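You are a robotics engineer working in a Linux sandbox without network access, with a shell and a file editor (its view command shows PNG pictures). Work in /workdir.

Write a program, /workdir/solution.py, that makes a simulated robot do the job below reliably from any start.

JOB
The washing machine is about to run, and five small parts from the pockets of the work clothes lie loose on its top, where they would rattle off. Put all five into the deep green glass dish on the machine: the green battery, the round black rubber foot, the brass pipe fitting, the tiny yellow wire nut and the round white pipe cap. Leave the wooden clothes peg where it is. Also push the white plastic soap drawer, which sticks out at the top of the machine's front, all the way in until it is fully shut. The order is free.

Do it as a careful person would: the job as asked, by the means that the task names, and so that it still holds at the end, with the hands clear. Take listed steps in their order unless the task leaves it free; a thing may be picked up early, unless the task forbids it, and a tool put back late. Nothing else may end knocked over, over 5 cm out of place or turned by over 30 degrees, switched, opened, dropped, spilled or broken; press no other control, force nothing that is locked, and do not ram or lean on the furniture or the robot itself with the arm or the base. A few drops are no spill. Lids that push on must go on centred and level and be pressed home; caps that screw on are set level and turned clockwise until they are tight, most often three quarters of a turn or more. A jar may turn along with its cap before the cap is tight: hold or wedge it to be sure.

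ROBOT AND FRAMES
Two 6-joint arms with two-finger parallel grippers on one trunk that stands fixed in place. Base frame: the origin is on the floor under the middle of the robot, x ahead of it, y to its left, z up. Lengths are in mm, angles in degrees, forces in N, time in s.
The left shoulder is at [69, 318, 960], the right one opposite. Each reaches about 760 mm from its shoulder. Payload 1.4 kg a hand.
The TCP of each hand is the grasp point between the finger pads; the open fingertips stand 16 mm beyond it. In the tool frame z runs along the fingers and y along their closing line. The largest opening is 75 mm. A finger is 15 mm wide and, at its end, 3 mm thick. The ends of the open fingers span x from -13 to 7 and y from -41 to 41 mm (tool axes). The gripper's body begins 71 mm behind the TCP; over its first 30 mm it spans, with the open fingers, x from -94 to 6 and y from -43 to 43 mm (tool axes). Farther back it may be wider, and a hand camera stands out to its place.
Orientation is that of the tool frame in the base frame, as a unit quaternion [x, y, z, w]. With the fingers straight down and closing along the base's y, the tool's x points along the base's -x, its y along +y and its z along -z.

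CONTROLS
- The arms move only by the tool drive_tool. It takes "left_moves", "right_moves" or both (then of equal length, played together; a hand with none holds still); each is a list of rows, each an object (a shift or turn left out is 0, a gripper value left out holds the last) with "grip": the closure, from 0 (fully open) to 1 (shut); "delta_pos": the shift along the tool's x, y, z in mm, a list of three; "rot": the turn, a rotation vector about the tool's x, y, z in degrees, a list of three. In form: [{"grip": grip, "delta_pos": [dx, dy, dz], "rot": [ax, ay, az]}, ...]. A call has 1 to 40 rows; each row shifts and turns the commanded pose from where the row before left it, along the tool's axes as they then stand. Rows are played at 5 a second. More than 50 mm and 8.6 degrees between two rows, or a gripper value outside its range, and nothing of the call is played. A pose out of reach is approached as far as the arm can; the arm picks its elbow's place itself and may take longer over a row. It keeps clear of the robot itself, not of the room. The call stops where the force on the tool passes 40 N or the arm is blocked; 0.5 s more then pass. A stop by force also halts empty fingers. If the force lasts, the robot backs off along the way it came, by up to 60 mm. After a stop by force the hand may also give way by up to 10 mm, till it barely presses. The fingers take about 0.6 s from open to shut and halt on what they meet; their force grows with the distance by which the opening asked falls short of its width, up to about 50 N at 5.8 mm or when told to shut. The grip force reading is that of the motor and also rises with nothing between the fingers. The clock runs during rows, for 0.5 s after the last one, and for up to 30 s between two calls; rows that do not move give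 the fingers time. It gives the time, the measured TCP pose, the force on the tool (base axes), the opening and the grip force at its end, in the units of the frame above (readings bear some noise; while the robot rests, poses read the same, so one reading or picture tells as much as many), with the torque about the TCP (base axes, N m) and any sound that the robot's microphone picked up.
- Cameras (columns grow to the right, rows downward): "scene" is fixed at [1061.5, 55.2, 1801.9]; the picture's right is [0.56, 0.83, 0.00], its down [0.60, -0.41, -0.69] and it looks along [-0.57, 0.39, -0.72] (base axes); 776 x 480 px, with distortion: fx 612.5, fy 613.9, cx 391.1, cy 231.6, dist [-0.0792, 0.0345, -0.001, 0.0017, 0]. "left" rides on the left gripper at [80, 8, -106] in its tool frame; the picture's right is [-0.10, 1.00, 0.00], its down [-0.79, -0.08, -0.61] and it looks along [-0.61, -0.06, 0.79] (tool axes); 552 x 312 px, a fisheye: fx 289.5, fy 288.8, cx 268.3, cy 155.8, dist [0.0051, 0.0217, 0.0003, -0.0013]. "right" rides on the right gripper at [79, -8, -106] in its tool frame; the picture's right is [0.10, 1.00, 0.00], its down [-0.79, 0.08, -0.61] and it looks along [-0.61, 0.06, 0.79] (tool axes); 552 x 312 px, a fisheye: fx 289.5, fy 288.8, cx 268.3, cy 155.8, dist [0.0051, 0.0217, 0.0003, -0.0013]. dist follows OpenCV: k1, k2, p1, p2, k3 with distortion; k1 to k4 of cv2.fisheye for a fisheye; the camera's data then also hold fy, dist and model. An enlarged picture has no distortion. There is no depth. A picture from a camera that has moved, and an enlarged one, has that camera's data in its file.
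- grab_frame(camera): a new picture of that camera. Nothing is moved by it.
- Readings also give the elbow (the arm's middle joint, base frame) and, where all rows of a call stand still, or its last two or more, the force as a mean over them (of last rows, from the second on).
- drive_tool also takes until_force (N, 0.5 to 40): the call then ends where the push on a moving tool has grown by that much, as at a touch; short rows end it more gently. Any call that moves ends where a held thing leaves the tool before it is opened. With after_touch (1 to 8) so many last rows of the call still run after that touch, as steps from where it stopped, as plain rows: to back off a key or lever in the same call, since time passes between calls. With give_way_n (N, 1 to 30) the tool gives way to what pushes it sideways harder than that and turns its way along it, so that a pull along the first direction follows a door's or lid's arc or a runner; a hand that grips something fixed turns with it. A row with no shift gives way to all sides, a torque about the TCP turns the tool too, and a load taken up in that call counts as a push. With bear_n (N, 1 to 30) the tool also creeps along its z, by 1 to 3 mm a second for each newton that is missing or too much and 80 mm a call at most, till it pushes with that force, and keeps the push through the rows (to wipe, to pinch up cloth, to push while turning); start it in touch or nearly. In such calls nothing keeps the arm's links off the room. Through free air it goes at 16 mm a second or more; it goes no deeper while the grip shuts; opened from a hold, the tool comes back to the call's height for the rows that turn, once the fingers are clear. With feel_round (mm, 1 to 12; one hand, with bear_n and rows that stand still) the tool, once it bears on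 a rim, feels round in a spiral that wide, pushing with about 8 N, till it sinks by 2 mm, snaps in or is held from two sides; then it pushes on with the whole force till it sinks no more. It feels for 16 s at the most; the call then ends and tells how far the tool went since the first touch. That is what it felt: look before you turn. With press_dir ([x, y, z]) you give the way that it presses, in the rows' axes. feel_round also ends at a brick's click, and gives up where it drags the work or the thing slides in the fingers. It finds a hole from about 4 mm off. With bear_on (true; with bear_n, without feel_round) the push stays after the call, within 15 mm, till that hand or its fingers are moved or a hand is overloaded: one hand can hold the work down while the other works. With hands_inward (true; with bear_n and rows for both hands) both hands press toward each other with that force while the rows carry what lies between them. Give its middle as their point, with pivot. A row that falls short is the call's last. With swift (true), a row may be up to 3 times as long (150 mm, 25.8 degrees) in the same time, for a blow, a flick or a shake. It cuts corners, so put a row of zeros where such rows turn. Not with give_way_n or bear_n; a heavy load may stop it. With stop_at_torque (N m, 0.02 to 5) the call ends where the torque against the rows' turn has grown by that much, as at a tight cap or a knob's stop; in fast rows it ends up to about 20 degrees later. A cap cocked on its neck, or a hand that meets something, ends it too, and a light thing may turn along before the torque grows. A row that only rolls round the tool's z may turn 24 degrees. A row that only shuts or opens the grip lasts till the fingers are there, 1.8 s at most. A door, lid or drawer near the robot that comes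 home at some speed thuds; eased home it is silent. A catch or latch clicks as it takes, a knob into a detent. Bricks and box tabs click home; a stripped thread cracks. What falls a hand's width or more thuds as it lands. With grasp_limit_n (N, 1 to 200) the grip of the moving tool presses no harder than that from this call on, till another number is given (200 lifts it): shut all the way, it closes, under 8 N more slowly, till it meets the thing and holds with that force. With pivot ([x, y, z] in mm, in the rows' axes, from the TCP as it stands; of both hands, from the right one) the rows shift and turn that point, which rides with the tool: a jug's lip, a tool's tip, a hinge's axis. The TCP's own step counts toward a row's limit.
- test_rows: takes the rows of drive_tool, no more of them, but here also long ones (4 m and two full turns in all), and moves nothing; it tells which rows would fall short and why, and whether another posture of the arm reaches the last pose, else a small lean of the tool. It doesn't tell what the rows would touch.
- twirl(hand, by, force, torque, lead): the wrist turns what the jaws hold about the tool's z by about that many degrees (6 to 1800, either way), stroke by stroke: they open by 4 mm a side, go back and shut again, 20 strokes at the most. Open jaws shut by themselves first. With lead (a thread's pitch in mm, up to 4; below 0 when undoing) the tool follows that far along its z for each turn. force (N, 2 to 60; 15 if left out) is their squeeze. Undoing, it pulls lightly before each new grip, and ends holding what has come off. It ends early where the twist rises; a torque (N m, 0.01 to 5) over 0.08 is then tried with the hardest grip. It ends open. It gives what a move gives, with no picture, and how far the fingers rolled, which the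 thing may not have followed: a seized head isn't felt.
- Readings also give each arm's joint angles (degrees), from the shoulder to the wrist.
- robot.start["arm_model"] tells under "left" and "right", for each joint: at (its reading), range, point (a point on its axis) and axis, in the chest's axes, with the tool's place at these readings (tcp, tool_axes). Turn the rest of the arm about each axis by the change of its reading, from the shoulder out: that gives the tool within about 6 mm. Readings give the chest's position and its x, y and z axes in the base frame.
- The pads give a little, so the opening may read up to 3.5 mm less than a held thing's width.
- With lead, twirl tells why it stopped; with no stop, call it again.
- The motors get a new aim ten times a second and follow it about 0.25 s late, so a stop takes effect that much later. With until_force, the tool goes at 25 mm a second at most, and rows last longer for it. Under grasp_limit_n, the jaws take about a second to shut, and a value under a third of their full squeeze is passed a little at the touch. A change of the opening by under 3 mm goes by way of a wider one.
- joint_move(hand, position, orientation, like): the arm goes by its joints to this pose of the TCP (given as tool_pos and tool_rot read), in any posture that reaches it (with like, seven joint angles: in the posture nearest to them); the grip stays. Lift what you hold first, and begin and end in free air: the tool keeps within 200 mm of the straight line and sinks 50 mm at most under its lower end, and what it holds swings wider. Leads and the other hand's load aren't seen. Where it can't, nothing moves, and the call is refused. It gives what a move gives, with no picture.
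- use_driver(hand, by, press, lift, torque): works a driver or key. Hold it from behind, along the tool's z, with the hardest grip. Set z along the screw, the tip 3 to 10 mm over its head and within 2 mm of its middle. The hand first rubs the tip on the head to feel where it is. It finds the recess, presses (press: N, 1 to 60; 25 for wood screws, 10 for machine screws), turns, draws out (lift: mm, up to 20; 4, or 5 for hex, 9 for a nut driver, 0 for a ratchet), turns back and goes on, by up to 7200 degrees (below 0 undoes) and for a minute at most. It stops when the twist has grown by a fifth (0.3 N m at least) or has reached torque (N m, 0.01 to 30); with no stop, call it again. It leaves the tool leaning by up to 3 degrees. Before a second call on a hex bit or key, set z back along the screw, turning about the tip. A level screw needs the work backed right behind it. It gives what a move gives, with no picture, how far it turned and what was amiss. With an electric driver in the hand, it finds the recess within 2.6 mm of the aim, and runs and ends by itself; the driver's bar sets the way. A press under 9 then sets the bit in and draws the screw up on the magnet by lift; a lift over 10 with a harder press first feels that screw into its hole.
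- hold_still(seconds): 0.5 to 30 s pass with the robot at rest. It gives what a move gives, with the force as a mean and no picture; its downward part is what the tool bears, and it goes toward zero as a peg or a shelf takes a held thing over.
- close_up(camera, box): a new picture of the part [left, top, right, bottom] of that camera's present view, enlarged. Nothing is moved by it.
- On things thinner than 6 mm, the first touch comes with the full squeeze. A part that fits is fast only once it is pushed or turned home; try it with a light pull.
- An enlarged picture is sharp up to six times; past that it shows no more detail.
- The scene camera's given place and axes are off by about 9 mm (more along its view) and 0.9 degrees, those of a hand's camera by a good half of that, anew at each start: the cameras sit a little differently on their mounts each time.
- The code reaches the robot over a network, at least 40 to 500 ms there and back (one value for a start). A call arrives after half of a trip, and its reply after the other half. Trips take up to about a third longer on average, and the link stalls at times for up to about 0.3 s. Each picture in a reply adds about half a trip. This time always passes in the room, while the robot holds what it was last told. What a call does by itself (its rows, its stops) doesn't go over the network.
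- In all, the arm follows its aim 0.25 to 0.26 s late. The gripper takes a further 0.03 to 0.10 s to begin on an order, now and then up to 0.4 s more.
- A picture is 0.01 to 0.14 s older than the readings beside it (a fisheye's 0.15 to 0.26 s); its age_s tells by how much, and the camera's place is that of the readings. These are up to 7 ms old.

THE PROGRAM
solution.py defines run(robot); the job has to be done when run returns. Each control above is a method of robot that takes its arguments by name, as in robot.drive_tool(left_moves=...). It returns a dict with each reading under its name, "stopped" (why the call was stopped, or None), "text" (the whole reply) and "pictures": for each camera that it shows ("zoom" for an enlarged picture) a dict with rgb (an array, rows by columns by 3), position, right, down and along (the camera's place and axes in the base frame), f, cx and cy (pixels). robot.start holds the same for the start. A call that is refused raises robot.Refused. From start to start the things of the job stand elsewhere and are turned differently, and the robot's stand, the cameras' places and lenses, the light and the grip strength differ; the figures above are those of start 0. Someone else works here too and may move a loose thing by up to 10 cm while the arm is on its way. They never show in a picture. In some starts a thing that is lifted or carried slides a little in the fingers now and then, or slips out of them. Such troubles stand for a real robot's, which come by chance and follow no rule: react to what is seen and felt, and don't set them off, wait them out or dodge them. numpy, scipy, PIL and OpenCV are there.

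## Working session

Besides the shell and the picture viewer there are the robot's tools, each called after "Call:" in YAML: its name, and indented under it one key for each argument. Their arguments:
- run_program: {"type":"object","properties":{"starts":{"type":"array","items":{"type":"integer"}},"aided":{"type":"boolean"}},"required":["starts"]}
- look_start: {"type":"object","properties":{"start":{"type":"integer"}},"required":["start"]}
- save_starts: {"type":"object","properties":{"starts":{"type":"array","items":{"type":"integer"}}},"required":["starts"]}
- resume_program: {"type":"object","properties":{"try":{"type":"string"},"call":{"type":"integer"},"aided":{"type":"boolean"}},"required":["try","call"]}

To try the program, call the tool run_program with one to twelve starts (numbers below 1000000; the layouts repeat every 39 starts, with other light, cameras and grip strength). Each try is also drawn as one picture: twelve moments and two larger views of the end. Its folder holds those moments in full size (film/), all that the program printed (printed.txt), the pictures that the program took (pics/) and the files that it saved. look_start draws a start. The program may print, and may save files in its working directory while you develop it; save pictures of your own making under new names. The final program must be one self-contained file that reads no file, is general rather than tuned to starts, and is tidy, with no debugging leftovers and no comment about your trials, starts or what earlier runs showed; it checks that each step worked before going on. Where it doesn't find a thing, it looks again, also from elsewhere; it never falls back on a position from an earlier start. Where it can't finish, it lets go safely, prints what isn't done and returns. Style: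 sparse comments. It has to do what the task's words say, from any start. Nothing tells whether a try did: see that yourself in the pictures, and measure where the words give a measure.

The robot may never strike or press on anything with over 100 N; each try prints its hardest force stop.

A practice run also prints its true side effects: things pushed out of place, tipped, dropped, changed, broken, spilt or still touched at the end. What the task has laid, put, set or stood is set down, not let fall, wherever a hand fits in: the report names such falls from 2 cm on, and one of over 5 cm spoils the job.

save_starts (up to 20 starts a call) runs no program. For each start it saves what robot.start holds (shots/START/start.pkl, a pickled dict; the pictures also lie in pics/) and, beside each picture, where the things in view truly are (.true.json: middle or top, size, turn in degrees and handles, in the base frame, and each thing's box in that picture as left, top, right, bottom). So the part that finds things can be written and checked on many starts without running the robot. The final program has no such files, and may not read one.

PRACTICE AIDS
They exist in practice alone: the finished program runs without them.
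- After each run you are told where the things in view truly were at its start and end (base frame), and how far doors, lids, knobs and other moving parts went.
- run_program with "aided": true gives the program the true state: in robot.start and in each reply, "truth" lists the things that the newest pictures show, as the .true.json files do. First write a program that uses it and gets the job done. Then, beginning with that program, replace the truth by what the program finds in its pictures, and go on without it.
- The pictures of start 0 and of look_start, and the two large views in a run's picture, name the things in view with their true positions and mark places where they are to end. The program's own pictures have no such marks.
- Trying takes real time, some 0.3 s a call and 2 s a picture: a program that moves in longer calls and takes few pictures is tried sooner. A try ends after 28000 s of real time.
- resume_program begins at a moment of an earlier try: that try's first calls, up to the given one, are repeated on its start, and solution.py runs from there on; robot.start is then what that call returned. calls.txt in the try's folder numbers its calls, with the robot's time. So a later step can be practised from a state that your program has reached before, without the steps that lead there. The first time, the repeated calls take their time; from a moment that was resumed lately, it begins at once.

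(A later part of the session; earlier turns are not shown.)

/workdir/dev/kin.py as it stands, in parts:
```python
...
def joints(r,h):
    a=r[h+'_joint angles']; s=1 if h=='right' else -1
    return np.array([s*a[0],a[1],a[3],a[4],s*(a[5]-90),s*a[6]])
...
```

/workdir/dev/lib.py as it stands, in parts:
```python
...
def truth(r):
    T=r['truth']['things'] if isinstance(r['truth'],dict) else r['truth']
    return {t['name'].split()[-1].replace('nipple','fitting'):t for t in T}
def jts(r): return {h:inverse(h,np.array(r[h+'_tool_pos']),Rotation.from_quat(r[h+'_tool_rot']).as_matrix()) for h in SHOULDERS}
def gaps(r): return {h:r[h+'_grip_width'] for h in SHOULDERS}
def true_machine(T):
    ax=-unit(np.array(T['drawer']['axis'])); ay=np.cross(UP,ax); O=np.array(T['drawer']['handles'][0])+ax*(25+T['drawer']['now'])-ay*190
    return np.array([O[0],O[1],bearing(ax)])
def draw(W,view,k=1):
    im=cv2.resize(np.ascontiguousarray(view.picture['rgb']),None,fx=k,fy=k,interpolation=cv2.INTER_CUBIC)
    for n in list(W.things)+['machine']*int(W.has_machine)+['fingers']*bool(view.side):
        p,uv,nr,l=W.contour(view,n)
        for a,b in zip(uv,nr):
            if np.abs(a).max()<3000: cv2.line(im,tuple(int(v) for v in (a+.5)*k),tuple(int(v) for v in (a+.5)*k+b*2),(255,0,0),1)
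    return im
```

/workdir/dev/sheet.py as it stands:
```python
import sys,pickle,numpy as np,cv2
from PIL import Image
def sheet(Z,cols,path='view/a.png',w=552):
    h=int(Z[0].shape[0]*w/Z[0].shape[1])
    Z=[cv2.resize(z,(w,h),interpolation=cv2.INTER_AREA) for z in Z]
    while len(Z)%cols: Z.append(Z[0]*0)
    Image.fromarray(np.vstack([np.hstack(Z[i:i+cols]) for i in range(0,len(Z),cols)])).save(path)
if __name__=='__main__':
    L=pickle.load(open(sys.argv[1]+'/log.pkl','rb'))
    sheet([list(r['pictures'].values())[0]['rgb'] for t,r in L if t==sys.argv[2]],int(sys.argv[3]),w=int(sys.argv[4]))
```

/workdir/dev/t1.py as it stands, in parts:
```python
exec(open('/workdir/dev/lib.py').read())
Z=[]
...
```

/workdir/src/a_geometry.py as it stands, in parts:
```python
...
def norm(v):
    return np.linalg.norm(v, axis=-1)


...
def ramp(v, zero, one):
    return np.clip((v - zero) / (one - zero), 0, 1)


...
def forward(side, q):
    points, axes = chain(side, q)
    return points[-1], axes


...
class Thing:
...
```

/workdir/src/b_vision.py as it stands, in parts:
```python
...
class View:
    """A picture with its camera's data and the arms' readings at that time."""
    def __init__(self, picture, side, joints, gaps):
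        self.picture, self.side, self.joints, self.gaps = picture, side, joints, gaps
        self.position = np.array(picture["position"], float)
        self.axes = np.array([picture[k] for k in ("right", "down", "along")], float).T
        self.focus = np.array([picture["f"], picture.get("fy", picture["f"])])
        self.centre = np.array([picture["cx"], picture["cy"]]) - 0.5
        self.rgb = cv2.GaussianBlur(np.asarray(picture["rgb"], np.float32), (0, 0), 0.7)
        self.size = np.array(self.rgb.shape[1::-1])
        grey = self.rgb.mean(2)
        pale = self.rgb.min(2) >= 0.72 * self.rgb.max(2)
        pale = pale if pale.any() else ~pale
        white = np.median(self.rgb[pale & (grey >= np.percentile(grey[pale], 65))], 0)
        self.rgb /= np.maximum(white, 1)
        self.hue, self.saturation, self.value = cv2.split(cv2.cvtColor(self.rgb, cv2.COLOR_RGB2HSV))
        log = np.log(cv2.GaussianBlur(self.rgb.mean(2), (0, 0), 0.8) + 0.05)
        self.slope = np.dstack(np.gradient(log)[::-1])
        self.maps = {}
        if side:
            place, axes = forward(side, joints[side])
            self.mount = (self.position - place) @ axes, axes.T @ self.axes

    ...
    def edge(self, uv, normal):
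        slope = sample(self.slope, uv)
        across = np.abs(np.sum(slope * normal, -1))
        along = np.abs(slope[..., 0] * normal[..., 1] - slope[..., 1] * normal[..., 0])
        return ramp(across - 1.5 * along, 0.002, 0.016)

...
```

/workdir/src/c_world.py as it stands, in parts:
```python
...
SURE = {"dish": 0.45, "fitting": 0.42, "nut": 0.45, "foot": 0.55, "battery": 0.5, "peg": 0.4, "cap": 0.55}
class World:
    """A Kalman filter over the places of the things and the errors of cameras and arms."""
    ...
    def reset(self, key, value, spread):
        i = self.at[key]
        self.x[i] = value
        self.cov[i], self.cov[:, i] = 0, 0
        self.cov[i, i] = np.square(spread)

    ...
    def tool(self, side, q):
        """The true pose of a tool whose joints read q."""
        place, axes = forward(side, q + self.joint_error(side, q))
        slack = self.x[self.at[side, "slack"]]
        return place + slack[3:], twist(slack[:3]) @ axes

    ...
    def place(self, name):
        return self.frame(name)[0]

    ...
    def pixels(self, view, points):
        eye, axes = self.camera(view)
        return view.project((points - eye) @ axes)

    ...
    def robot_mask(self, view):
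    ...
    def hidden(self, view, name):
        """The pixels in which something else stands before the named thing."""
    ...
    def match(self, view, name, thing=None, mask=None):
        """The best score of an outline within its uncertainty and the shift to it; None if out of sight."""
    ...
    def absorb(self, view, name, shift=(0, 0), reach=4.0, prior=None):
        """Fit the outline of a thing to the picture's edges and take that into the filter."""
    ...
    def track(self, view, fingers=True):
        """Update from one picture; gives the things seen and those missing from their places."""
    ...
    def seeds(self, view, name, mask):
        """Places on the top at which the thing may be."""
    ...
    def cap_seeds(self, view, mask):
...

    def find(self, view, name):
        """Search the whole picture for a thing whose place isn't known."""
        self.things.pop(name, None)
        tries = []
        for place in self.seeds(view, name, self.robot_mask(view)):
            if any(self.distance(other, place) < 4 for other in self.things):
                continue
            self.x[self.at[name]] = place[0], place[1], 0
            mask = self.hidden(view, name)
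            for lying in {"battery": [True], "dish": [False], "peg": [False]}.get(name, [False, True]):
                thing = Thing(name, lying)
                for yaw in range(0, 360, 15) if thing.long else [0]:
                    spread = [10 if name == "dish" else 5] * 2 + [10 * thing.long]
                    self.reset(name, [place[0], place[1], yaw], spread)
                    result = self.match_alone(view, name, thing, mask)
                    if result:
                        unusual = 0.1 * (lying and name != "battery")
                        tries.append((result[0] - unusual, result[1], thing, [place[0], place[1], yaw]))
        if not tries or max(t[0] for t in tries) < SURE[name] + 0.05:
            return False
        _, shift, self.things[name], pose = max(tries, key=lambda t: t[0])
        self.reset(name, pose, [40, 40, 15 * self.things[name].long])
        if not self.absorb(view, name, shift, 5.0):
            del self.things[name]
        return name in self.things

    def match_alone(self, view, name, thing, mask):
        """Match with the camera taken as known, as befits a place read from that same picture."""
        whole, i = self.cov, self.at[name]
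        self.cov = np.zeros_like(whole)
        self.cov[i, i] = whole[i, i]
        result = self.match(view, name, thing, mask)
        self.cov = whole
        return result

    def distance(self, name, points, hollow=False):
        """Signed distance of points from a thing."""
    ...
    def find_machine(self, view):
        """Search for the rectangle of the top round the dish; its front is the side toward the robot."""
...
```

```bash
cd /workdir && cat dev/base.py && cat solution.py | tail -70 && python - <<'E'
import pickle
L=pickle.load(open('runs/010_start1/log.pkl','rb'))
print([(t,list(r.get('pictures',{}).keys())) for t,r in L])
r=L[0][1]
print(r.keys()); print(r['truth'])
print({k:(v if k!='rgb' else v.shape) for k,v in r['pictures']['scene'].items()})
E
```

```text
import numpy as np, cv2, pickle
from scipy.spatial.transform import Rotation as Rot
np.set_printoptions(precision=1, suppress=True, linewidth=200)
def unit(v):
    v=np.asarray(v,float); return v/np.linalg.norm(v)
def tool_rot(az,tilt,roll=0):
    return (Rot.from_euler('z',az,degrees=True)*Rot.from_euler('y',180-tilt,degrees=True)*Rot.from_euler('z',roll,degrees=True)).as_matrix()
def pose(r,h): return np.array(r[h+'_tool_pos'],float), Rot.from_quat(r[h+'_tool_rot']).as_matrix()
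def rows_between(p0,R0,p1,R1,step=30,turn=7,grip=None):
    rv=Rot.from_matrix(R0.T@R1).as_rotvec()
    n=int(max(1,np.ceil(np.linalg.norm(p1-p0)/step),np.ceil(np.degrees(np.linalg.norm(rv))/turn)))
    out=[]
    for i in range(n):
        Ri=R0@Rot.from_rotvec(rv*i/n).as_matrix()
        row={'delta_pos':[float(x) for x in Ri.T@(p1-p0)/n],'rot':[float(x) for x in np.degrees(rv)/n]}
        if grip is not None: row['grip']=grip
        out.append(row)
    return out
LOG=[]
def keep(tag,r):
    LOG.append((tag,r)); return r
def dump(): pickle.dump(LOG,open('log.pkl','wb'))
class Arm:
    def __init__(s,robot,h):
        s.robot,s.h=robot,h; s.r=robot.start; s.cp,s.cR=pose(s.r,h)
    def go(s,p1,R1=None,grip=None,tag='go',step=30,rest=0,**kw):
        R1=s.cR if R1 is None else R1
        rows=rows_between(s.cp,s.cR,np.array(p1,float),R1,grip=grip,step=step)+[{'delta_pos':[0,0,0]}]*rest
        h=s.h
        r=s.r=keep(tag,s.robot.drive_tool(**{h+'_moves':rows},**kw))
        s.cp,s.cR=np.array(p1,float),R1
        p,R=pose(r,h)
        print(tag,r['t'],'cmd',s.cp,'err',p-s.cp,Rot.from_matrix(R@s.cR.T).as_rotvec(degrees=True),r[h+'_force'],r[h+'_grip_width'],r['stopped'])
        return r
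    def look(s,tag='hand'):
        r=s.robot.grab_frame(camera=s.h); r['last']=s.r; r['hand']=s.h
        return keep(tag,r)
def truth(r): return {t['name'].split()[-1]:t for t in (r['truth']['things'] if isinstance(r['truth'],dict) else r['truth'])}
def cam_axes(c): return np.array([c['right'],c['down'],c['along']],float).T
def proj_local(c,d):
    d=np.asarray(d,float); m=c.get('model'); k=c.get('dist')
    if m=='fisheye':
        r=np.hypot(d[...,0],d[...,1])+1e-9; t=np.arctan2(r,d[...,2]); t2=t*t
        s=t*(1+t2*(k[0]+t2*(k[1]+t2*(k[2]+t2*k[3]))))/r; x,y=d[...,0]*s,d[...,1]*s
    else:
        x,y=d[...,0]/d[...,2],d[...,1]/d[...,2]
        if m=='radial':
            r2=x*x+y*y; s=1+r2*(k[0]+r2*(k[1]+r2*k[4]))
            x,y=x*s+2*k[2]*x*y+k[3]*(r2+2*x*x),y*s+k[2]*(r2+2*y*y)+2*k[3]*x*y
    return np.stack([c['cx']+c['f']*x,c['cy']+c.get('fy',c['f'])*y],-1)
def proj(c,P): return proj_local(c,(np.asarray(P,float)-c['position'])@cam_axes(c))
    if m=='fisheye':
        r=np.hypot(d[...,0],d[...,1])+1e-9; t=np.arctan2(r,d[...,2]); t2=t*t
        s=t*(1+t2*(k[0]+t2*(k[1]+t2*(k[2]+t2*k[3]))))/r; x,y=d[...,0]*s,d[...,1]*s
    else:
        x,y=d[...,0]/d[...,2],d[...,1]/d[...,2]
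        if m=='radial':
            r2=x*x+y*y; s=1+r2*(k[0]+r2*(k[1]+r2*k[4]))
            x,y=x*s+2*k[2]*x*y+k[3]*(r2+2*x*x),y*s+k[2]*(r2+2*y*y)+2*k[3]*x*y
    return np.stack([c['cx']+c['f']*x,c['cy']+c.get('fy',c['f'])*y],-1)
def proj(c,P): return proj_local(c,(np.asarray(P,float)-c['position'])@cam_axes(c))
BASES={'left':np.array([60.,300.,960.]),'right':np.array([60.,-300.,960.])}
def rot(ax,a): return Rot.from_euler(ax,a,degrees=True).as_matrix()
def fk(h,q,K=(20,264,245,60,73.8,166.3,44.0)):
    R=rot('z',q[0]); p=BASES[h]+R@[K[0],0,0]
    R=R@rot('y',q[1]); p=p+R@[0,0,K[1]]
    R=R@rot('y',q[2]); p=p+R@[-K[3],0,K[2]]
    R=R@rot('y',q[3]); p=p+R@[0,0,K[4]]
    R=R@rot('x',q[4])@rot('z',q[5]); p=p+R@[K[6],0,K[5]]
    return p,R
def joints(r,h):
    a=r[h+'_joint angles']; s=1 if h=='right' else -1
    return np.array([s*a[0],a[1],a[3],a[4],s*(a[5]-90),s*a[6]])
def ik(h,P,R):
    w=P-R@np.array([44,0,166.3])-BASES[h]
    q1=np.arctan2(w[...,1],w[...,0]); c,s=np.cos(q1)[...,None],np.sin(q1)[...,None]
    out,side=c*R[...,0,:]+s*R[...,1,:],c*R[...,1,:]-s*R[...,0,:]
    p=np.arctan2(out[...,2],R[...,2,2])%(2*np.pi)
    r=np.hypot(w[...,0],w[...,1])-20-73.9*np.sin(p); z=w[...,2]-73.9*np.cos(p)
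    b=np.arccos(np.clip((r*r+z*z-264**2-252.24**2)/(2*264*252.24),-1,1))
    q2=np.arctan2(r,z)-np.arctan2(252.24*np.sin(b),264+252.24*np.cos(b)); q3=b+np.arctan2(60,245)
    return np.degrees(np.stack([q1,q2,q3,p-q2-q3,-np.arcsin(np.clip(side[...,2],-1,1)),np.arctan2(side[...,0],side[...,1])],-1))
def run(robot):
    import builtins; builtins.print=lambda *a,**k:None
    keep('start',robot.start); cam=robot.start['pictures']['scene']
    T=truth(robot.start); D=np.array(T['dish']['centre'])
    A={h:Arm(robot,h) for h in BASES}
    def jgo(a,q1,grip=None):
        q0=ik(a.h,a.cp,a.cR); n=int(np.abs(q1-q0).max()/3)+2; rows=[]
        for i in range(1,n+1):
            p,R=fk(a.h,q0+(q1-q0)*i/n); rows+=rows_between(a.cp,a.cR,p,R,step=45,grip=grip); a.cp,a.cR=p,R
        rows+=[{}]
        for i in range(0,len(rows),40): a.r=keep('go',robot.drive_tool(**{a.h+'_moves':rows[i:i+40]}))
    for h,a in A.items():
        a.go(a.cp+[0,0,80]); jgo(a,np.array([70 if h=='left' else -70,-15,105,70,0,0.]))
    keep('scene',robot.grab_frame(camera='scene'))
    H=np.array(T['drawer']['handles'][0]); ax=-unit(T['drawer']['axis']); ay=np.cross([0,0,1],ax); O=H+ax*125-ay*190; O[2]=850
    for x0,x1 in ((-20,300),(250,560)):
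        for y0,y1 in ((-320,25),(-25,320)):
            u=proj(cam,[O+ax*x+ay*y+[0,0,z] for x in (x0,x1) for y in (y0,y1) for z in (0,40)])
            keep('tile',robot.close_up(camera='scene',box=[int(v) for v in np.clip([*u.min(0),*u.max(0)],0,[775,479,775,479])]))
    hd=min(BASES,key=lambda h:np.linalg.norm(D-BASES[h]))
    for h,a in A.items():
        B=BASES[h]; used=False
        for name in ('battery','foot','nipple','nut','cap','dish'):
            c=np.array(T[name]['centre']); dist=np.linalg.norm((c-B)[:2])-20; az=np.degrees(np.arctan2(*(c-B)[1::-1]))
            if h!=hd and dist>680: continue
            if name=='dish': c=c-unit((c-B)*[1,1,0])*40
            def sol(z):
                for tilt in range(20,90,2):
                    q=ik(h,np.array([c[0],c[1],z]),tool_rot(az,tilt))
                    if q[2]>40 and q[3]<85: return q
                return q
            near=np.linalg.norm((c-D)[:2])<150
            zs=(1040,) if name=='dish' else (1020,975) if near else (1020,960,925)
            for z in zs:
                jgo(a,sol(z),grip=0.0 if z>1000 else 0.3); a.look()
            if len(zs)>1: jgo(a,sol(1020))
            used=True
        if used: jgo(a,np.array([70 if h=='left' else -70,-15,105,70,0,0.]))
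    dump()
[('start', ['scene', 'right', 'left']), ('go', []), ('go', []), ('go', []), ('go', []), ('scene', ['scene']), ('tile', ['zoom']), ('tile', ['zoom']), ('tile', ['zoom']), ('tile', ['zoom']), ('go', []), ('hand', ['right']), ('go', []), ('hand', ['right']), ('go', []), ('hand', ['right']), ('go', []), ('go', []), ('hand', ['right']), ('go', []), ('hand', ['right']), ('go', []), ('hand', ['right']), ('go', []), ('go', []), ('hand', ['right']), ('go', []), ('hand', ['right']), ('go', []), ('hand', ['right']), ('go', []), ('go', []), ('hand', ['right']), ('go', []), ('hand', ['right']), ('go', []), ('hand', ['right']), ('go', []), ('go', []), ('hand', ['right']), ('go', []), ('hand', ['right']), ('go', []), ('hand', ['right']), ('go', []), ('go', []), ('hand', ['right']), ('go', [])]
dict_keys(['stopped', 'text', 't', 'left_tool_pos', 'left_tool_rot', 'left_force', 'left_ft_torque', 'left_grip_width', 'left_grip_force', 'left_joint angles', 'left_elbow', 'right_tool_pos', 'right_tool_rot', 'right_force', 'right_ft_torque', 'right_grip_width', 'right_grip_force', 'right_joint angles', 'right_elbow', 'chest position', 'chest axes', 'truth', 'pictures', 'arm_model'])
[{'name': 'small battery', 'centre': [306.0, -681.0, 857.0], 'size': [50.0, 14.0, 14.0], 'yaw': 138.0, 'tilt': 0, 'foot_top_z': [850.0, 864.0]}, {'name': 'glass dish', 'centre': [514.0, -664.0, 893.0], 'size': [120.0, 114.0, 85.0], 'yaw': -97.0, 'tilt': 0, 'foot_top_z': [850.0, 935.0]}, {'name': 'chair foot', 'centre': [240.0, -591.0, 863.0], 'size': [30.0, 30.0, 26.0], 'yaw': 170.0, 'tilt': 0, 'foot_top_z': [850.0, 876.0]}, {'name': 'brass nipple', 'centre': [356.0, -566.0, 868.0], 'size': [21.0, 18.0, 36.0], 'yaw': 23.0, 'tilt': 0, 'foot_top_z': [850.0, 886.0]}, {'name': 'wire nut', 'centre': [418.0, -422.0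, 861.0], 'size': [16.0, 16.0, 22.0], 'yaw': -150.0, 'tilt': 0, 'foot_top_z': [850.0, 872.0]}, {'name': 'pipe cap', 'centre': [486.0, -488.0, 861.0], 'size': [30.0, 30.0, 22.0], 'yaw': 26.0, 'tilt': 0, 'foot_top_z': [850.0, 872.0]}, {'name': 'washing machine soap drawer', 'centre': [447.0, -326.0, 770.0], 'handles': [[376.0, -249.0, 751.0]], 'moves': 'slides', 'axis': [-0.71, 0.71, 0.0], 'now': 100.0, 'shut_open': [0.0, 200.0]}, {'name': 'washing machine start button', 'centre': [148.0, -650.0, 760.0], 'handles': [[146.0, -648.0, 760.0]], 'moves': 'slides', 'axis': [0.71, -0.71, 0.0], 'now': -0.0, 'shut_open': [0.0, 2.0]}, {'name': 'washing machine power button', 'centre': [222.0, -575.0, 760.0], 'handles': [[221.0, -574.0, 760.0]], 'moves': 'slides', 'axis': [0.71, -0.71, 0.0], 'now': -0.0, 'shut_open': [0.0, 2.0]}, {'name': 'clothes peg', 'centre': [373.0, -758.0, 855.0], 'size': [72.0, 12.0, 10.0], 'yaw': -45.0, 'tilt': 0, 'foot_top_z': [850.0, 860.0]}, {'name': 'washing machine program dial', 'centre': [326.0, -460.0, 776.0], 'handles': [[324.0, -459.0, 776.0]], 'moves': 'turns', 'axis': [0.71, -0.71, 0.0], 'pivot': [333.0, -467.0, 776.0], 'now': -0.0, 'shut_open': [0.0, 315.0]}]
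{'position': array([ 798.8,  520.8, 1532.6]), 'right': array([-0.9231,  0.3845,  0.    ]), 'down': array([ 0.1696,  0.4072, -0.8975]), 'along': array([-0.3451, -0.8285, -0.4411]), 'f': 612.5, 'cx': 391.1, 'cy': 231.6, 'fy': 613.9, 'dist': array([-0.0792,  0.0345, -0.001 ,  0.0017,  0.    ]), 'model': 'radial', 'age_s': 0.079, 'rgb': (480, 776, 3)}
```

View /workdir/view/a.png

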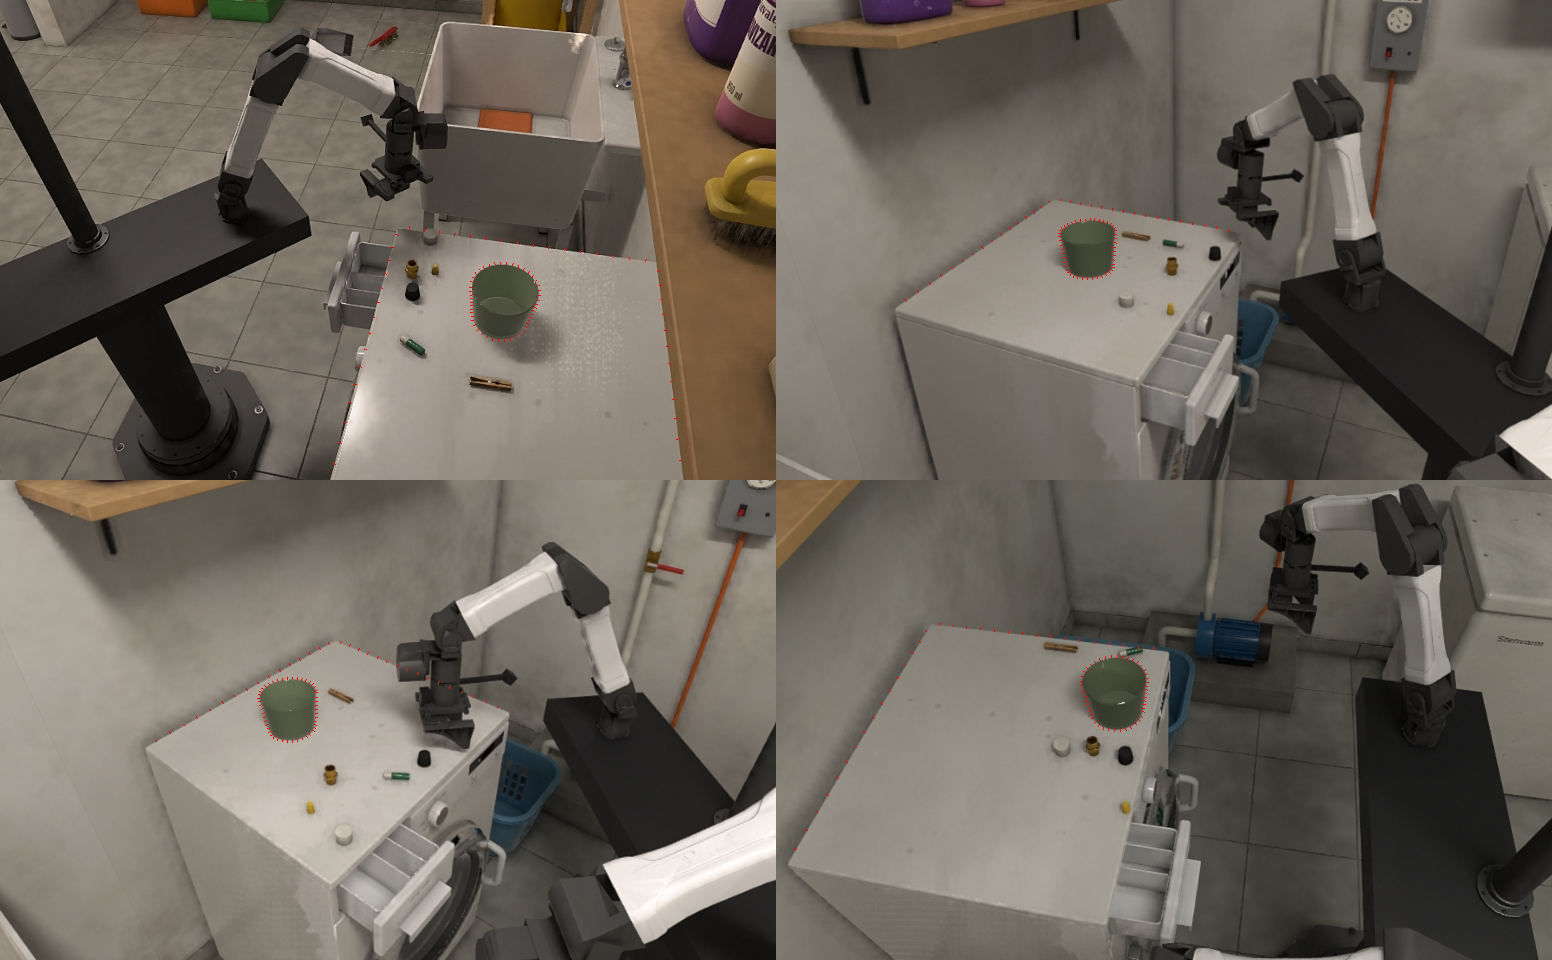

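```bash
cd /workdir && cat > dev/t2.py <<'E'
exec(open('/workdir/dev/lib.py').read())
def survey(L,Z=None):
    W=World(); last=L[0][1]; T=truth(last)
    for t,r in L:
        if t=='go': last=r
        if t=='scene':
            v=View(r['pictures']['scene'],None,jts(last),gaps(last))
            assert W.find(v,'dish') and W.find_machine(v)
        if t=='tile':
            v=View(r['pictures']['zoom'],None,jts(last),gaps(last))
            W.track(v)
            for n in SHAPES:
                if n not in W.things: W.find(v,n)
            if Z is not None: Z.append(draw(W,v))
    return W,T
if __name__=='__main__':
  Z=[]
  for d in sorted(glob.glob('runs/010_*')):
    L=pickle.load(open(d+'/log.pkl','rb')); t=time.time()
    W,T=survey(L,Z)
    print(d,'%.1fs'%(time.time()-t),[(n,'L'*W.things[n].lying,(W.place(n)-T[n]['centre'])[:2]) if n in W.things else (n,None) for n in SHAPES],W.x[W.at['machine']]-true_machine(T),W.x[W.at['battery']][2]-T['battery']['yaw'])
  sheet(Z[:12],3,w=600)
E
python dev/t2.py | sed 's/array//g'
```

```text
runs/010_start1 2.0s [('dish', '', ([-13.8,  17.2])), ('fitting', '', ([-12. ,  19.8])), ('nut', '', ([-10.5,  17.5])), ('foot', '', ([-13. ,  20.3])), ('battery', 'L', ([-13.9,  20.8])), ('cap', '', ([-10.4,  18.4])), ('peg', '', ([-15.4,  19.9]))] [-4.1 10.9 -0.9] -3.9742992337505427Traceback (most recent call last):
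  File "/workdir/dev/t2.py", line 21, in <module>
    print(d,'%.1fs'%(time.time()-t),[(n,'L'*W.things[n].lying,(W.place(n)-T[n]['centre'])[:2]) if n in W.things else (n,None) for n in SHAPES],W.x[W.at['machine']]-true_machine(T),W.x[W.at['battery']][2]-T['battery']['yaw'])
                                                                          ~^^^
KeyError: 'peg'
```

View /workdir/view/a.png

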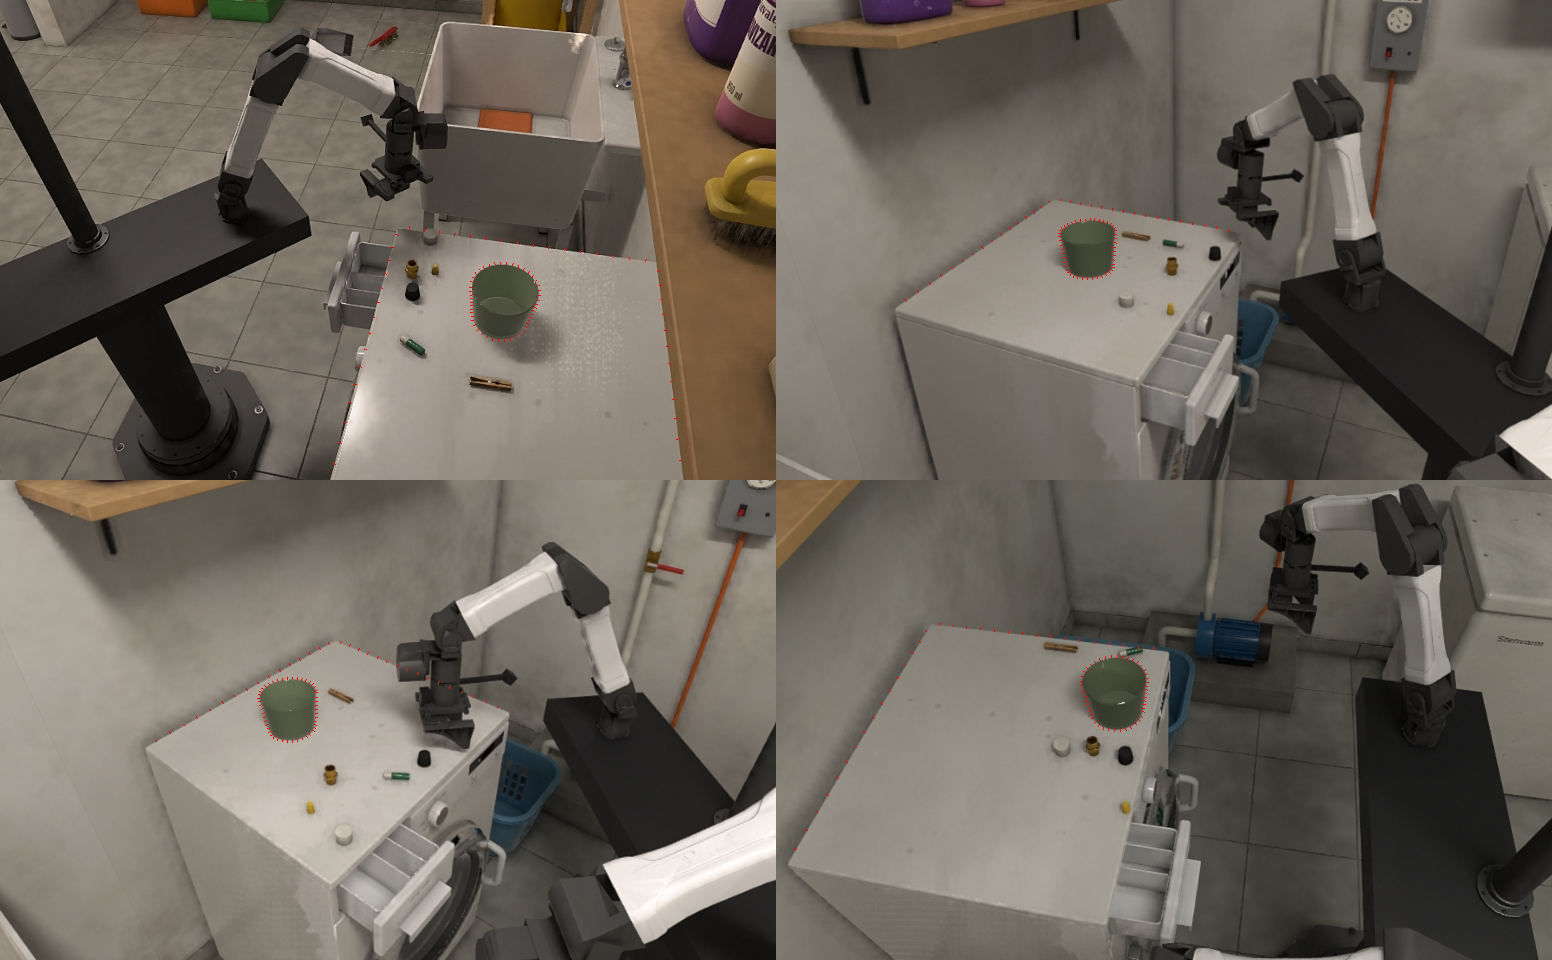

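```bash
cd /workdir && cat >> dev/lib.py <<'E'
def alltruth(L):
    T={}
    for t,r in L:
        if 'truth' in r:
            for k,v in truth(r).items(): T.setdefault(k,v)
    return T
def errs(W,T): return ' '.join('%s%s(%.0f,%.0f)'%(n[:3],'L'*W.things[n].lying,*(W.place(n)-T[n]['centre'])[:2]) if n in W.things and n in T else n[:3]+('?' if n in W.things else '-') for n in SHAPES)
E
sed -i "s/T=truth(last)/T=alltruth(L)/; s/\[(n,'L'\*W.things.*for n in SHAPES\]/errs(W,T)/" dev/t2.py && python dev/t2.py
```

```text
runs/010_start1 2.6s dis(-14,17) fit(-12,20) nut(-10,17) foo(-13,20) batL(-14,21) cap(-10,18) peg(-15,20) [-4.1 10.9 -0.9] -3.9742992337505427
runs/010_start12 2.5s dis(-0,-17) fit(2,-13) nut(3,-14) foo(-1,-15) batL(-1,-12) cap(-468,159) peg(-3,-13) [  7.  -12.2  -0.7] -1.2779483761586334
runs/010_start19 3.1s dis(-2,16) fit(-1,15) nut(-1,16) foo(-1,17) batL(-1,16) cap(-2,14) peg(-1,16) [ 5.4 24.7  0.2] 360.5193241212107
runs/010_start24 3.0s dis(-2,-5) fit(-3,-6) nut(-1,-5) foo(-2,-6) batL(-4,-6) cap(-2,-4) peg(-3,-6) [ 6.4  2.1 -0.3] 357.7824727614405
runs/010_start26 2.4s dis(7,1) fit(11,3) nut(10,1) foo(9,4) batL(3,7) capL(-60,-391) peg(4,1) [ 9.8  2.9 -1.4] -0.9247163661189859
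runs/010_start33 2.9s dis(9,5) fit(8,5) nut(8,5) foo(9,5) batL(8,4) cap(8,6) peg(9,5) [15.3 -5.5  0.2] 359.18363909492837
runs/010_start5 3.2s dis(10,-5) fit(10,-3) nut(11,-4) foo(8,-3) batL(8,-5) cap(12,-7) peg(8,-6) [10.7 -4.2 -0.9] -0.9554274370570255
runs/010_start7 3.4s dis(-14,-6) fit(-12,-10) nut(-17,-9) foo(-12,-12) batL(-15,-11) cap(-19,-10) peg(-10,-9) [-13.6 -15.8   1.2] 1.4129264668365238
```

```bash
cd /workdir && cat > dev/t3.py <<'E'
exec(open('/workdir/dev/lib.py').read())
Z=[]
for d in sorted(glob.glob('runs/010_*')):
    L=pickle.load(open(d+'/log.pkl','rb'))
    W=World(); last=L[0][1]; T=alltruth(L); views=[]
    for t,r in L:
        if t=='go': last=r
        if t=='scene':
            v=View(r['pictures']['scene'],None,jts(last),gaps(last))
            assert W.find(v,'dish') and W.find_machine(v)
        if t=='tile':
            v=View(r['pictures']['zoom'],None,jts(last),gaps(last)); views.append(v)
            W.track(v)
            for n in SHAPES:
                if n not in W.things and n!='cap': W.find(v,n)
    C=[]
    for v in views:
        for p in W.cap_seeds(v,W.robot_mask(v)):
            if any(W.distance(o,p)<4 for o in W.things): continue
            W.reset('cap',[p[0],p[1],0],[5,5,0]); m=W.match_alone(v,'cap',Thing('cap'),W.hidden(v,'cap'))
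            if m:
                uv=W.pixels(v,p+[0,0,11]); C.append((m[0],norm((p-T['cap']['centre'])[:2])<35,cv2.getRectSubPix(np.ascontiguousarray(v.picture['rgb']),(120,120),tuple(map(float,uv)))))
    C.sort(key=lambda c:-c[0])
    print(d,[(round(float(c[0]),2),int(c[1])) for c in C[:6]],{n:max([round(float(m[0]),2) for m in [W.match(v,n) for v in views] if m]) for n in W.things})
    Z+=[c[2] for c in [[c for c in C if c[1]][0],[c for c in C if not c[1]][0]]]
sheet(Z,8,w=160)
E
python dev/t3.py
```

```text
runs/010_start1 [(0.8, 1), (0.78, 1), (0.42, 0), (0.34, 0), (0.34, 0), (0.33, 0)] {'dish': 0.68, 'fitting': 0.99, 'foot': 1.0, 'battery': 0.9, 'peg': 0.97, 'nut': 1.0}
runs/010_start12 [(0.87, 1), (0.81, 1), (0.77, 0), (0.68, 0), (0.59, 0), (0.52, 0)] {'dish': 0.84, 'fitting': 0.92, 'foot': 1.0, 'battery': 0.91, 'nut': 0.91, 'peg': 0.94}
runs/010_start19 [(0.82, 1), (0.7, 1), (0.5, 0), (0.47, 0), (0.44, 0), (0.42, 0)] {'dish': 0.84, 'fitting': 0.76, 'nut': 0.99, 'foot': 1.0, 'battery': 0.89, 'peg': 0.92}
runs/010_start24 [(0.84, 1), (0.83, 1), (0.44, 0), (0.39, 0), (0.28, 0), (0.28, 0)] {'dish': 0.75, 'fitting': 0.97, 'foot': 1.0, 'battery': 0.97, 'peg': 0.95, 'nut': 1.0}
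runs/010_start26 [(0.93, 1), (0.93, 1), (0.62, 1), (0.54, 0), (0.51, 0), (0.5, 0)] {'dish': 0.76, 'nut': 0.89, 'foot': 0.96, 'battery': 0.96, 'peg': 0.86, 'fitting': 0.59}
runs/010_start33 [(0.86, 1), (0.86, 1), (0.4, 0), (0.4, 0), (0.34, 0), (0.23, 0)] {'dish': 0.75, 'foot': 1.0, 'battery': 0.9, 'peg': 0.96, 'fitting': 1.0, 'nut': 1.0}
runs/010_start5 [(0.89, 1), (0.88, 1), (0.6, 0), (0.57, 0), (0.55, 0), (0.54, 0)] {'dish': 0.77, 'fitting': 0.79, 'nut': 0.81, 'foot': 0.86, 'battery': 0.91, 'peg': 0.9}
runs/010_start7 [(1.0, 1), (1.0, 1), (0.97, 1), (0.97, 1), (0.49, 0), (0.46, 0)] {'dish': 0.76, 'fitting': 0.88, 'foot': 0.91, 'battery': 0.82, 'peg': 0.91, 'nut': 0.84}
```

View /workdir/view/a.png

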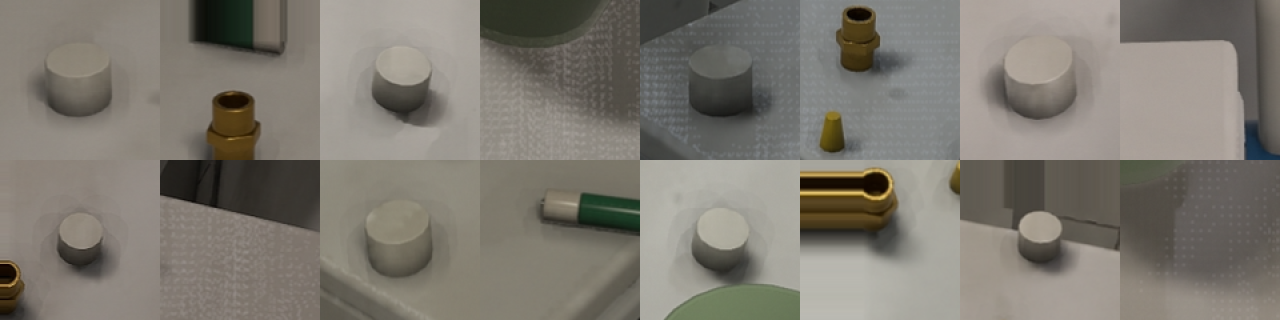

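```bash
cd /workdir && python - <<'E'
s=open('src/b_vision.py').read()
s=s.replace("""        log = np.log(cv2.GaussianBlur(self.rgb.mean(2), (0, 0), 0.8) + 0.05)
        self.slope = np.dstack(np.gradient(log)[::-1])
""","""        plain = cv2.morphologyEx(self.rgb.mean(2), cv2.MORPH_OPEN, np.ones((3, 3)))
        slope = np.dstack(np.gradient(np.log(cv2.GaussianBlur(plain, (0, 0), 0.8) + 0.05))[::-1])
        texture = cv2.medianBlur(np.minimum(norm(slope) * 4000, 255).astype(np.uint8), 31) / np.float32(4000)
        self.slope = np.dstack([slope, texture])
""")
s=s.replace("ramp(across - 1.5 * along, 0.002, 0.016)","ramp(across - 1.5 * along - slope[..., 2], 0, 0.012)")
open('src/b_vision.py','w').write(s)
E
python dev/t3.py | cut -c1-90
```

```text
Traceback (most recent call last):
  File "/workdir/dev/t3.py", line 10, in <module>
    assert W.find(v,'dish') and W.find_machine(v)
                                ~~~~~~~~~~~~~~^^^
  File "/workdir/src/c_world.py", line 332, in find_machine
    self.absorb(view, "machine", reach=6.0)
    ~~~~~~~~~~~^^^^^^^^^^^^^^^^^^^^^^^^^^^^
  File "/workdir/src/c_world.py", line 174, in absorb
    found, good = view.snap(uv + shift, normal, looks, width)
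                  ~~~~~~~~~^^^^^^^^^^^^^^^^^^^^^^^^^^^^^^^^^^
  File "/workdir/src/b_vision.py", line 101, in snap
    merit = strength * ramp(self.evidence(line, normal, looks, 2.0), 0.05, 0.4)
                            ~~~~~~~~~~~~~^^^^^^^^^^^^^^^^^^^^^^^^^^
  File "/workdir/src/b_vision.py", line 88, in evidence
    value = np.max([self.edge(at + n * step * k, n) for k in (-0.3, 0, 0.3)], 0)
                    ~~~~~~~~~^^^^^^^^^^^^^^^^^^^^^^
  File "/workdir/src/b_vision.py", line 78, in edge
    across = np.abs(np.sum(slope * normal, -1))
                           ~~~~~~^~~~~~~~
ValueError: operands could not be broadcast together with shapes (29,32,3) (32,2) 
```

```bash
cd /workdir && sed -i 's/np.sum(slope \* normal, -1)/np.sum(slope[..., :2] * normal, -1)/' src/b_vision.py && python dev/t3.py | cut -c1-90
```

```text
runs/010_start1 [(0.78, 1), (0.72, 1), (0.35, 0), (0.35, 0), (0.31, 0), (0.31, 0)] {'dish'
runs/010_start12 [(0.73, 1), (0.71, 1), (0.48, 0), (0.41, 0), (0.36, 0), (0.32, 0)] {'dish
runs/010_start19 [(0.76, 1), (0.42, 1), (0.42, 0), (0.36, 0), (0.29, 0), (0.29, 0)] {'dish
runs/010_start24 [(0.8, 1), (0.44, 0), (0.32, 0), (0.26, 0), (0.24, 0), (0.21, 0)] {'dish'
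runs/010_start26 [(0.88, 1), (0.84, 1), (0.45, 0), (0.44, 0), (0.41, 0), (0.39, 0)] {'dish
runs/010_start33 [(0.82, 1), (0.82, 1), (0.34, 0), (0.29, 0), (0.28, 0), (0.25, 0)] {'dish
runs/010_start5 [(0.84, 1), (0.81, 1), (0.58, 0), (0.55, 0), (0.45, 0), (0.38, 0)] {'dish'
runs/010_start7 [(0.93, 1), (0.91, 1), (0.91, 1), (0.91, 1), (0.36, 0), (0.36, 0)] {'dish'
```

```bash
cd /workdir && python - <<'E'
s=open('src/c_world.py').read()
a=s.index("    def find(self, view, name):"); b=s.index("    def match_alone")
s=s[:a]+'''    def find(self, views, name):
        """Search whole pictures for a thing whose place isn't known."""
        self.things.pop(name, None)
        tries = [found for view in views for found in self.candidates(view, name)]
        if not tries or max(t[0] for t in tries) < SURE[name] + 0.05:
            return False
        _, view, shift, self.things[name], pose = max(tries, key=lambda t: t[0])
        self.reset(name, pose, [40, 40, 15 * self.things[name].long])
        if not self.absorb(view, name, shift, 5.0):
            del self.things[name]
        return name in self.things

    def candidates(self, view, name):
        for place in self.seeds(view, name, self.robot_mask(view)):
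            if any(self.distance(other, place) < 4 for other in self.things):
                continue
            self.x[self.at[name]] = place[0], place[1], 0
            mask = self.hidden(view, name)
            for lying in {"battery": [True], "dish": [False], "peg": [False]}.get(name, [False, True]):
                thing, unusual = Thing(name, lying), lying and name != "battery"
                for yaw in range(0, 360, 15) if thing.long else [0]:
                    pose = [place[0], place[1], yaw]
                    self.reset(name, pose, [10 if name == "dish" else 5] * 2 + [10 * thing.long])
                    result = self.match_alone(view, name, thing, mask)
                    if result:
                        yield result[0] - 0.1 * unusual, view, result[1], thing, pose

'''+s[b:]
open('src/c_world.py','w').write(s)
E
cat > dev/t2.py <<'E'
exec(open('/workdir/dev/lib.py').read())
def survey(L,Z=None):
    W=World(); last=L[0][1]; T=alltruth(L); V=[]
    for t,r in L:
        if t=='go': last=r
        if t=='scene':
            v=View(r['pictures']['scene'],None,jts(last),gaps(last))
            assert W.find([v],'dish') and W.find_machine(v)
        if t=='tile': V.append(View(r['pictures']['zoom'],None,jts(last),gaps(last)))
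    for n in SHAPES:
        if n not in W.things: W.find(V,n)
    for v in V: W.track(v)
    return W,T
if __name__=='__main__':
  Z=[]
  for d in sorted(glob.glob('runs/010_start'+(sys.argv[1] if len(sys.argv)>1 else '*'))):
    L=pickle.load(open(d+'/log.pkl','rb')); t=time.time()
    W,T=survey(L,Z)
    print(d,'%.1fs'%(time.time()-t),errs(W,T),W.x[W.at['machine']]-true_machine(T))
    for tag,r in L:
        if tag=='hand':
            h=r['hand']; t=time.time(); v=View(r['pictures'][h],h,jts(r['last']),gaps(r['last'])); s,m=W.track(v)
            q=v.joints[h]; p,R=W.tool(h,q); p0,R0=forward(h,q)
            if len(sys.argv)>1 or m: print(h[0],'%.1fs'%(time.time()-t),p0,''.join(n[:2] for n in s),m,'d',p-p0,Rotation.from_matrix(R@R0.T).as_rotvec(degrees=True),'sl',W.x[W.at[h,'slack']])
            Z.append(draw(W,v,2))
    print('  ',errs(W,T),W.x[W.at['machine']]-true_machine(T),[W.x[W.at[h,k]].round(1).tolist() for k in ('joints','sag','mount')],W.x[W.at['scene']])
  if len(sys.argv)>2: sheet([Z[int(i)] for i in sys.argv[2:]],2,w=828)
E
python dev/t2.py 1 0 1 2 5 8 14
```

```text
runs/010_start1 4.4s dis(-14,15) fit(-13,17) nut(-11,16) foo(-14,18) batL(-15,18) cap(-11,16) peg(-16,17) [-5.3  8.3 -0.8]
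r 0.1s [ 304.8 -681.9 1022.2] dipe [] d [ 0.2  8.2 -0.8] [ 3.1 -2.5 -2.1] sl [ 0.  -0.2 -0.1 -0.2  0.1 -0.1]
r 0.1s [ 304.  -681.5  954.8] dibape [] d [ 0.3  8.5 -1.8] [ 3.4 -2.3 -2.1] sl [ 0.1 -0.1  0.   0.1 -0.2 -0.4]
r 0.2s [ 303.7 -681.7  921.3] difibape [] d [ 0.4  8.7 -2.2] [ 3.3 -2.3 -2. ] sl [ 0.  -0.1  0.1  0.2 -0.1 -0.5]
r 0.2s [ 241.7 -590.6 1018.1] difibape ['cap'] d [ 1.7  7.7 -0.3] [ 3.2 -2.4 -1.7] sl [-0.1 -0.1  0.2  1.   0.3  0.5]
r 0.2s [ 240.7 -591.3  959. ] difinufobape ['cap'] d [0.3 7.4 0.2] [ 3.3 -2.2 -1.8] sl [ 0.  -0.   0.2  0.1  0.3  0.3]
r 0.2s [ 240.6 -591.4  929.4] dififobacape [] d [-0.2  7.9  0.8] [ 3.5 -2.3 -1.7] sl [ 0.1 -0.1  0.1 -0.1  0.7  0.8]
r 0.2s [ 355.  -566.5 1020.8] difibape ['cap'] d [-1.4  5.6  0.5] [ 3.3 -1.2 -1.9] sl [-0.4 -0.  -0.   1.3  0.5  0.9]
r 0.2s [ 354.9 -566.9  957.7] difibape ['cap'] d [-1.2  4.6 -0.2] [ 3.5 -1.1 -2.1] sl [-0.2  0.  -0.2  1.   0.2  0. ]
r 0.2s [ 355.8 -568.1  928.8] difinubape ['cap'] d [-0.9  5.   0.8] [ 3.6 -1.1 -1.8] sl [-0.1  0.1 -0.   0.7  0.9  1.1]
r 0.2s [ 418.8 -423.9 1017. ] dificape [] d [0.7 3.9 1.3] [ 3.1  0.2 -2. ] sl [-0.5  0.1 -0.1  1.5  1.5  1.2]
r 0.1s [ 418.6 -423.7  956.9] difinu [] d [1.  3.1 1.2] [ 3.2  0.3 -1.8] sl [-0.4  0.1  0.   0.5  1.   1. ]
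r 0.2s [ 418.5 -423.6  927.6] difinuca [] d [1.2 2.8 1.9] [ 3.3  0.2 -1.9] sl [-0.3  0.  -0.1  0.2  0.8  1.6]
r 0.1s [ 486.8 -486.7 1022.3] di [] d [ 1.   2.7 -0.4] [ 3.1 -0.3 -1.3] sl [-0.4 -0.   0.4  2.   1.3  1.4]
r 0.1s [ 486.8 -487.1  954.2] dica [] d [ 1.1  2.6 -0.9] [ 3.2 -0.4 -2. ] sl [-0.2 -0.1 -0.1  1.3  1.3  0.4]
r 0.1s [ 486.5 -486.9  918.9] dica [] d [ 1.   2.5 -0.1] [ 3.4 -0.4 -2.3] sl [-0.  -0.1 -0.3  0.8  1.1  0.9]/workdir/src/c_world.py:146: RuntimeWarning: Mean of empty slice.
  if view.inside(uv).mean() < 0.4:
numpy/_core/_methods.py:144: RuntimeWarning: invalid value encountered in scalar divide
  ret = ret.dtype.type(ret / rcount)
/workdir/src/c_world.py:149: RuntimeWarning: Mean of empty slice.
  moves = self.jacobian(view, name, points.mean(0))
numpy/_core/_methods.py:136: RuntimeWarning: invalid value encountered in divide
  ret = um.true_divide(
Traceback (most recent call last):
  File "/workdir/dev/t2.py", line 22, in <module>
    h=r['hand']; t=time.time(); v=View(r['pictures'][h],h,jts(r['last']),gaps(r['last'])); s,m=W.track(v)
                                                                                               ~~~~~~~^^^
  File "/workdir/src/c_world.py", line 211, in track
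    result = self.match(view, name)
  File "/workdir/src/c_world.py", line 151, in match
    step = np.clip(0.1 * np.ptp(uv, axis=0).min(), 1.8, 5)
                         ~~~~~~^^^^^^^^^^^^
ValueError: zero-size array to reduction operation maximum which has no identity
```

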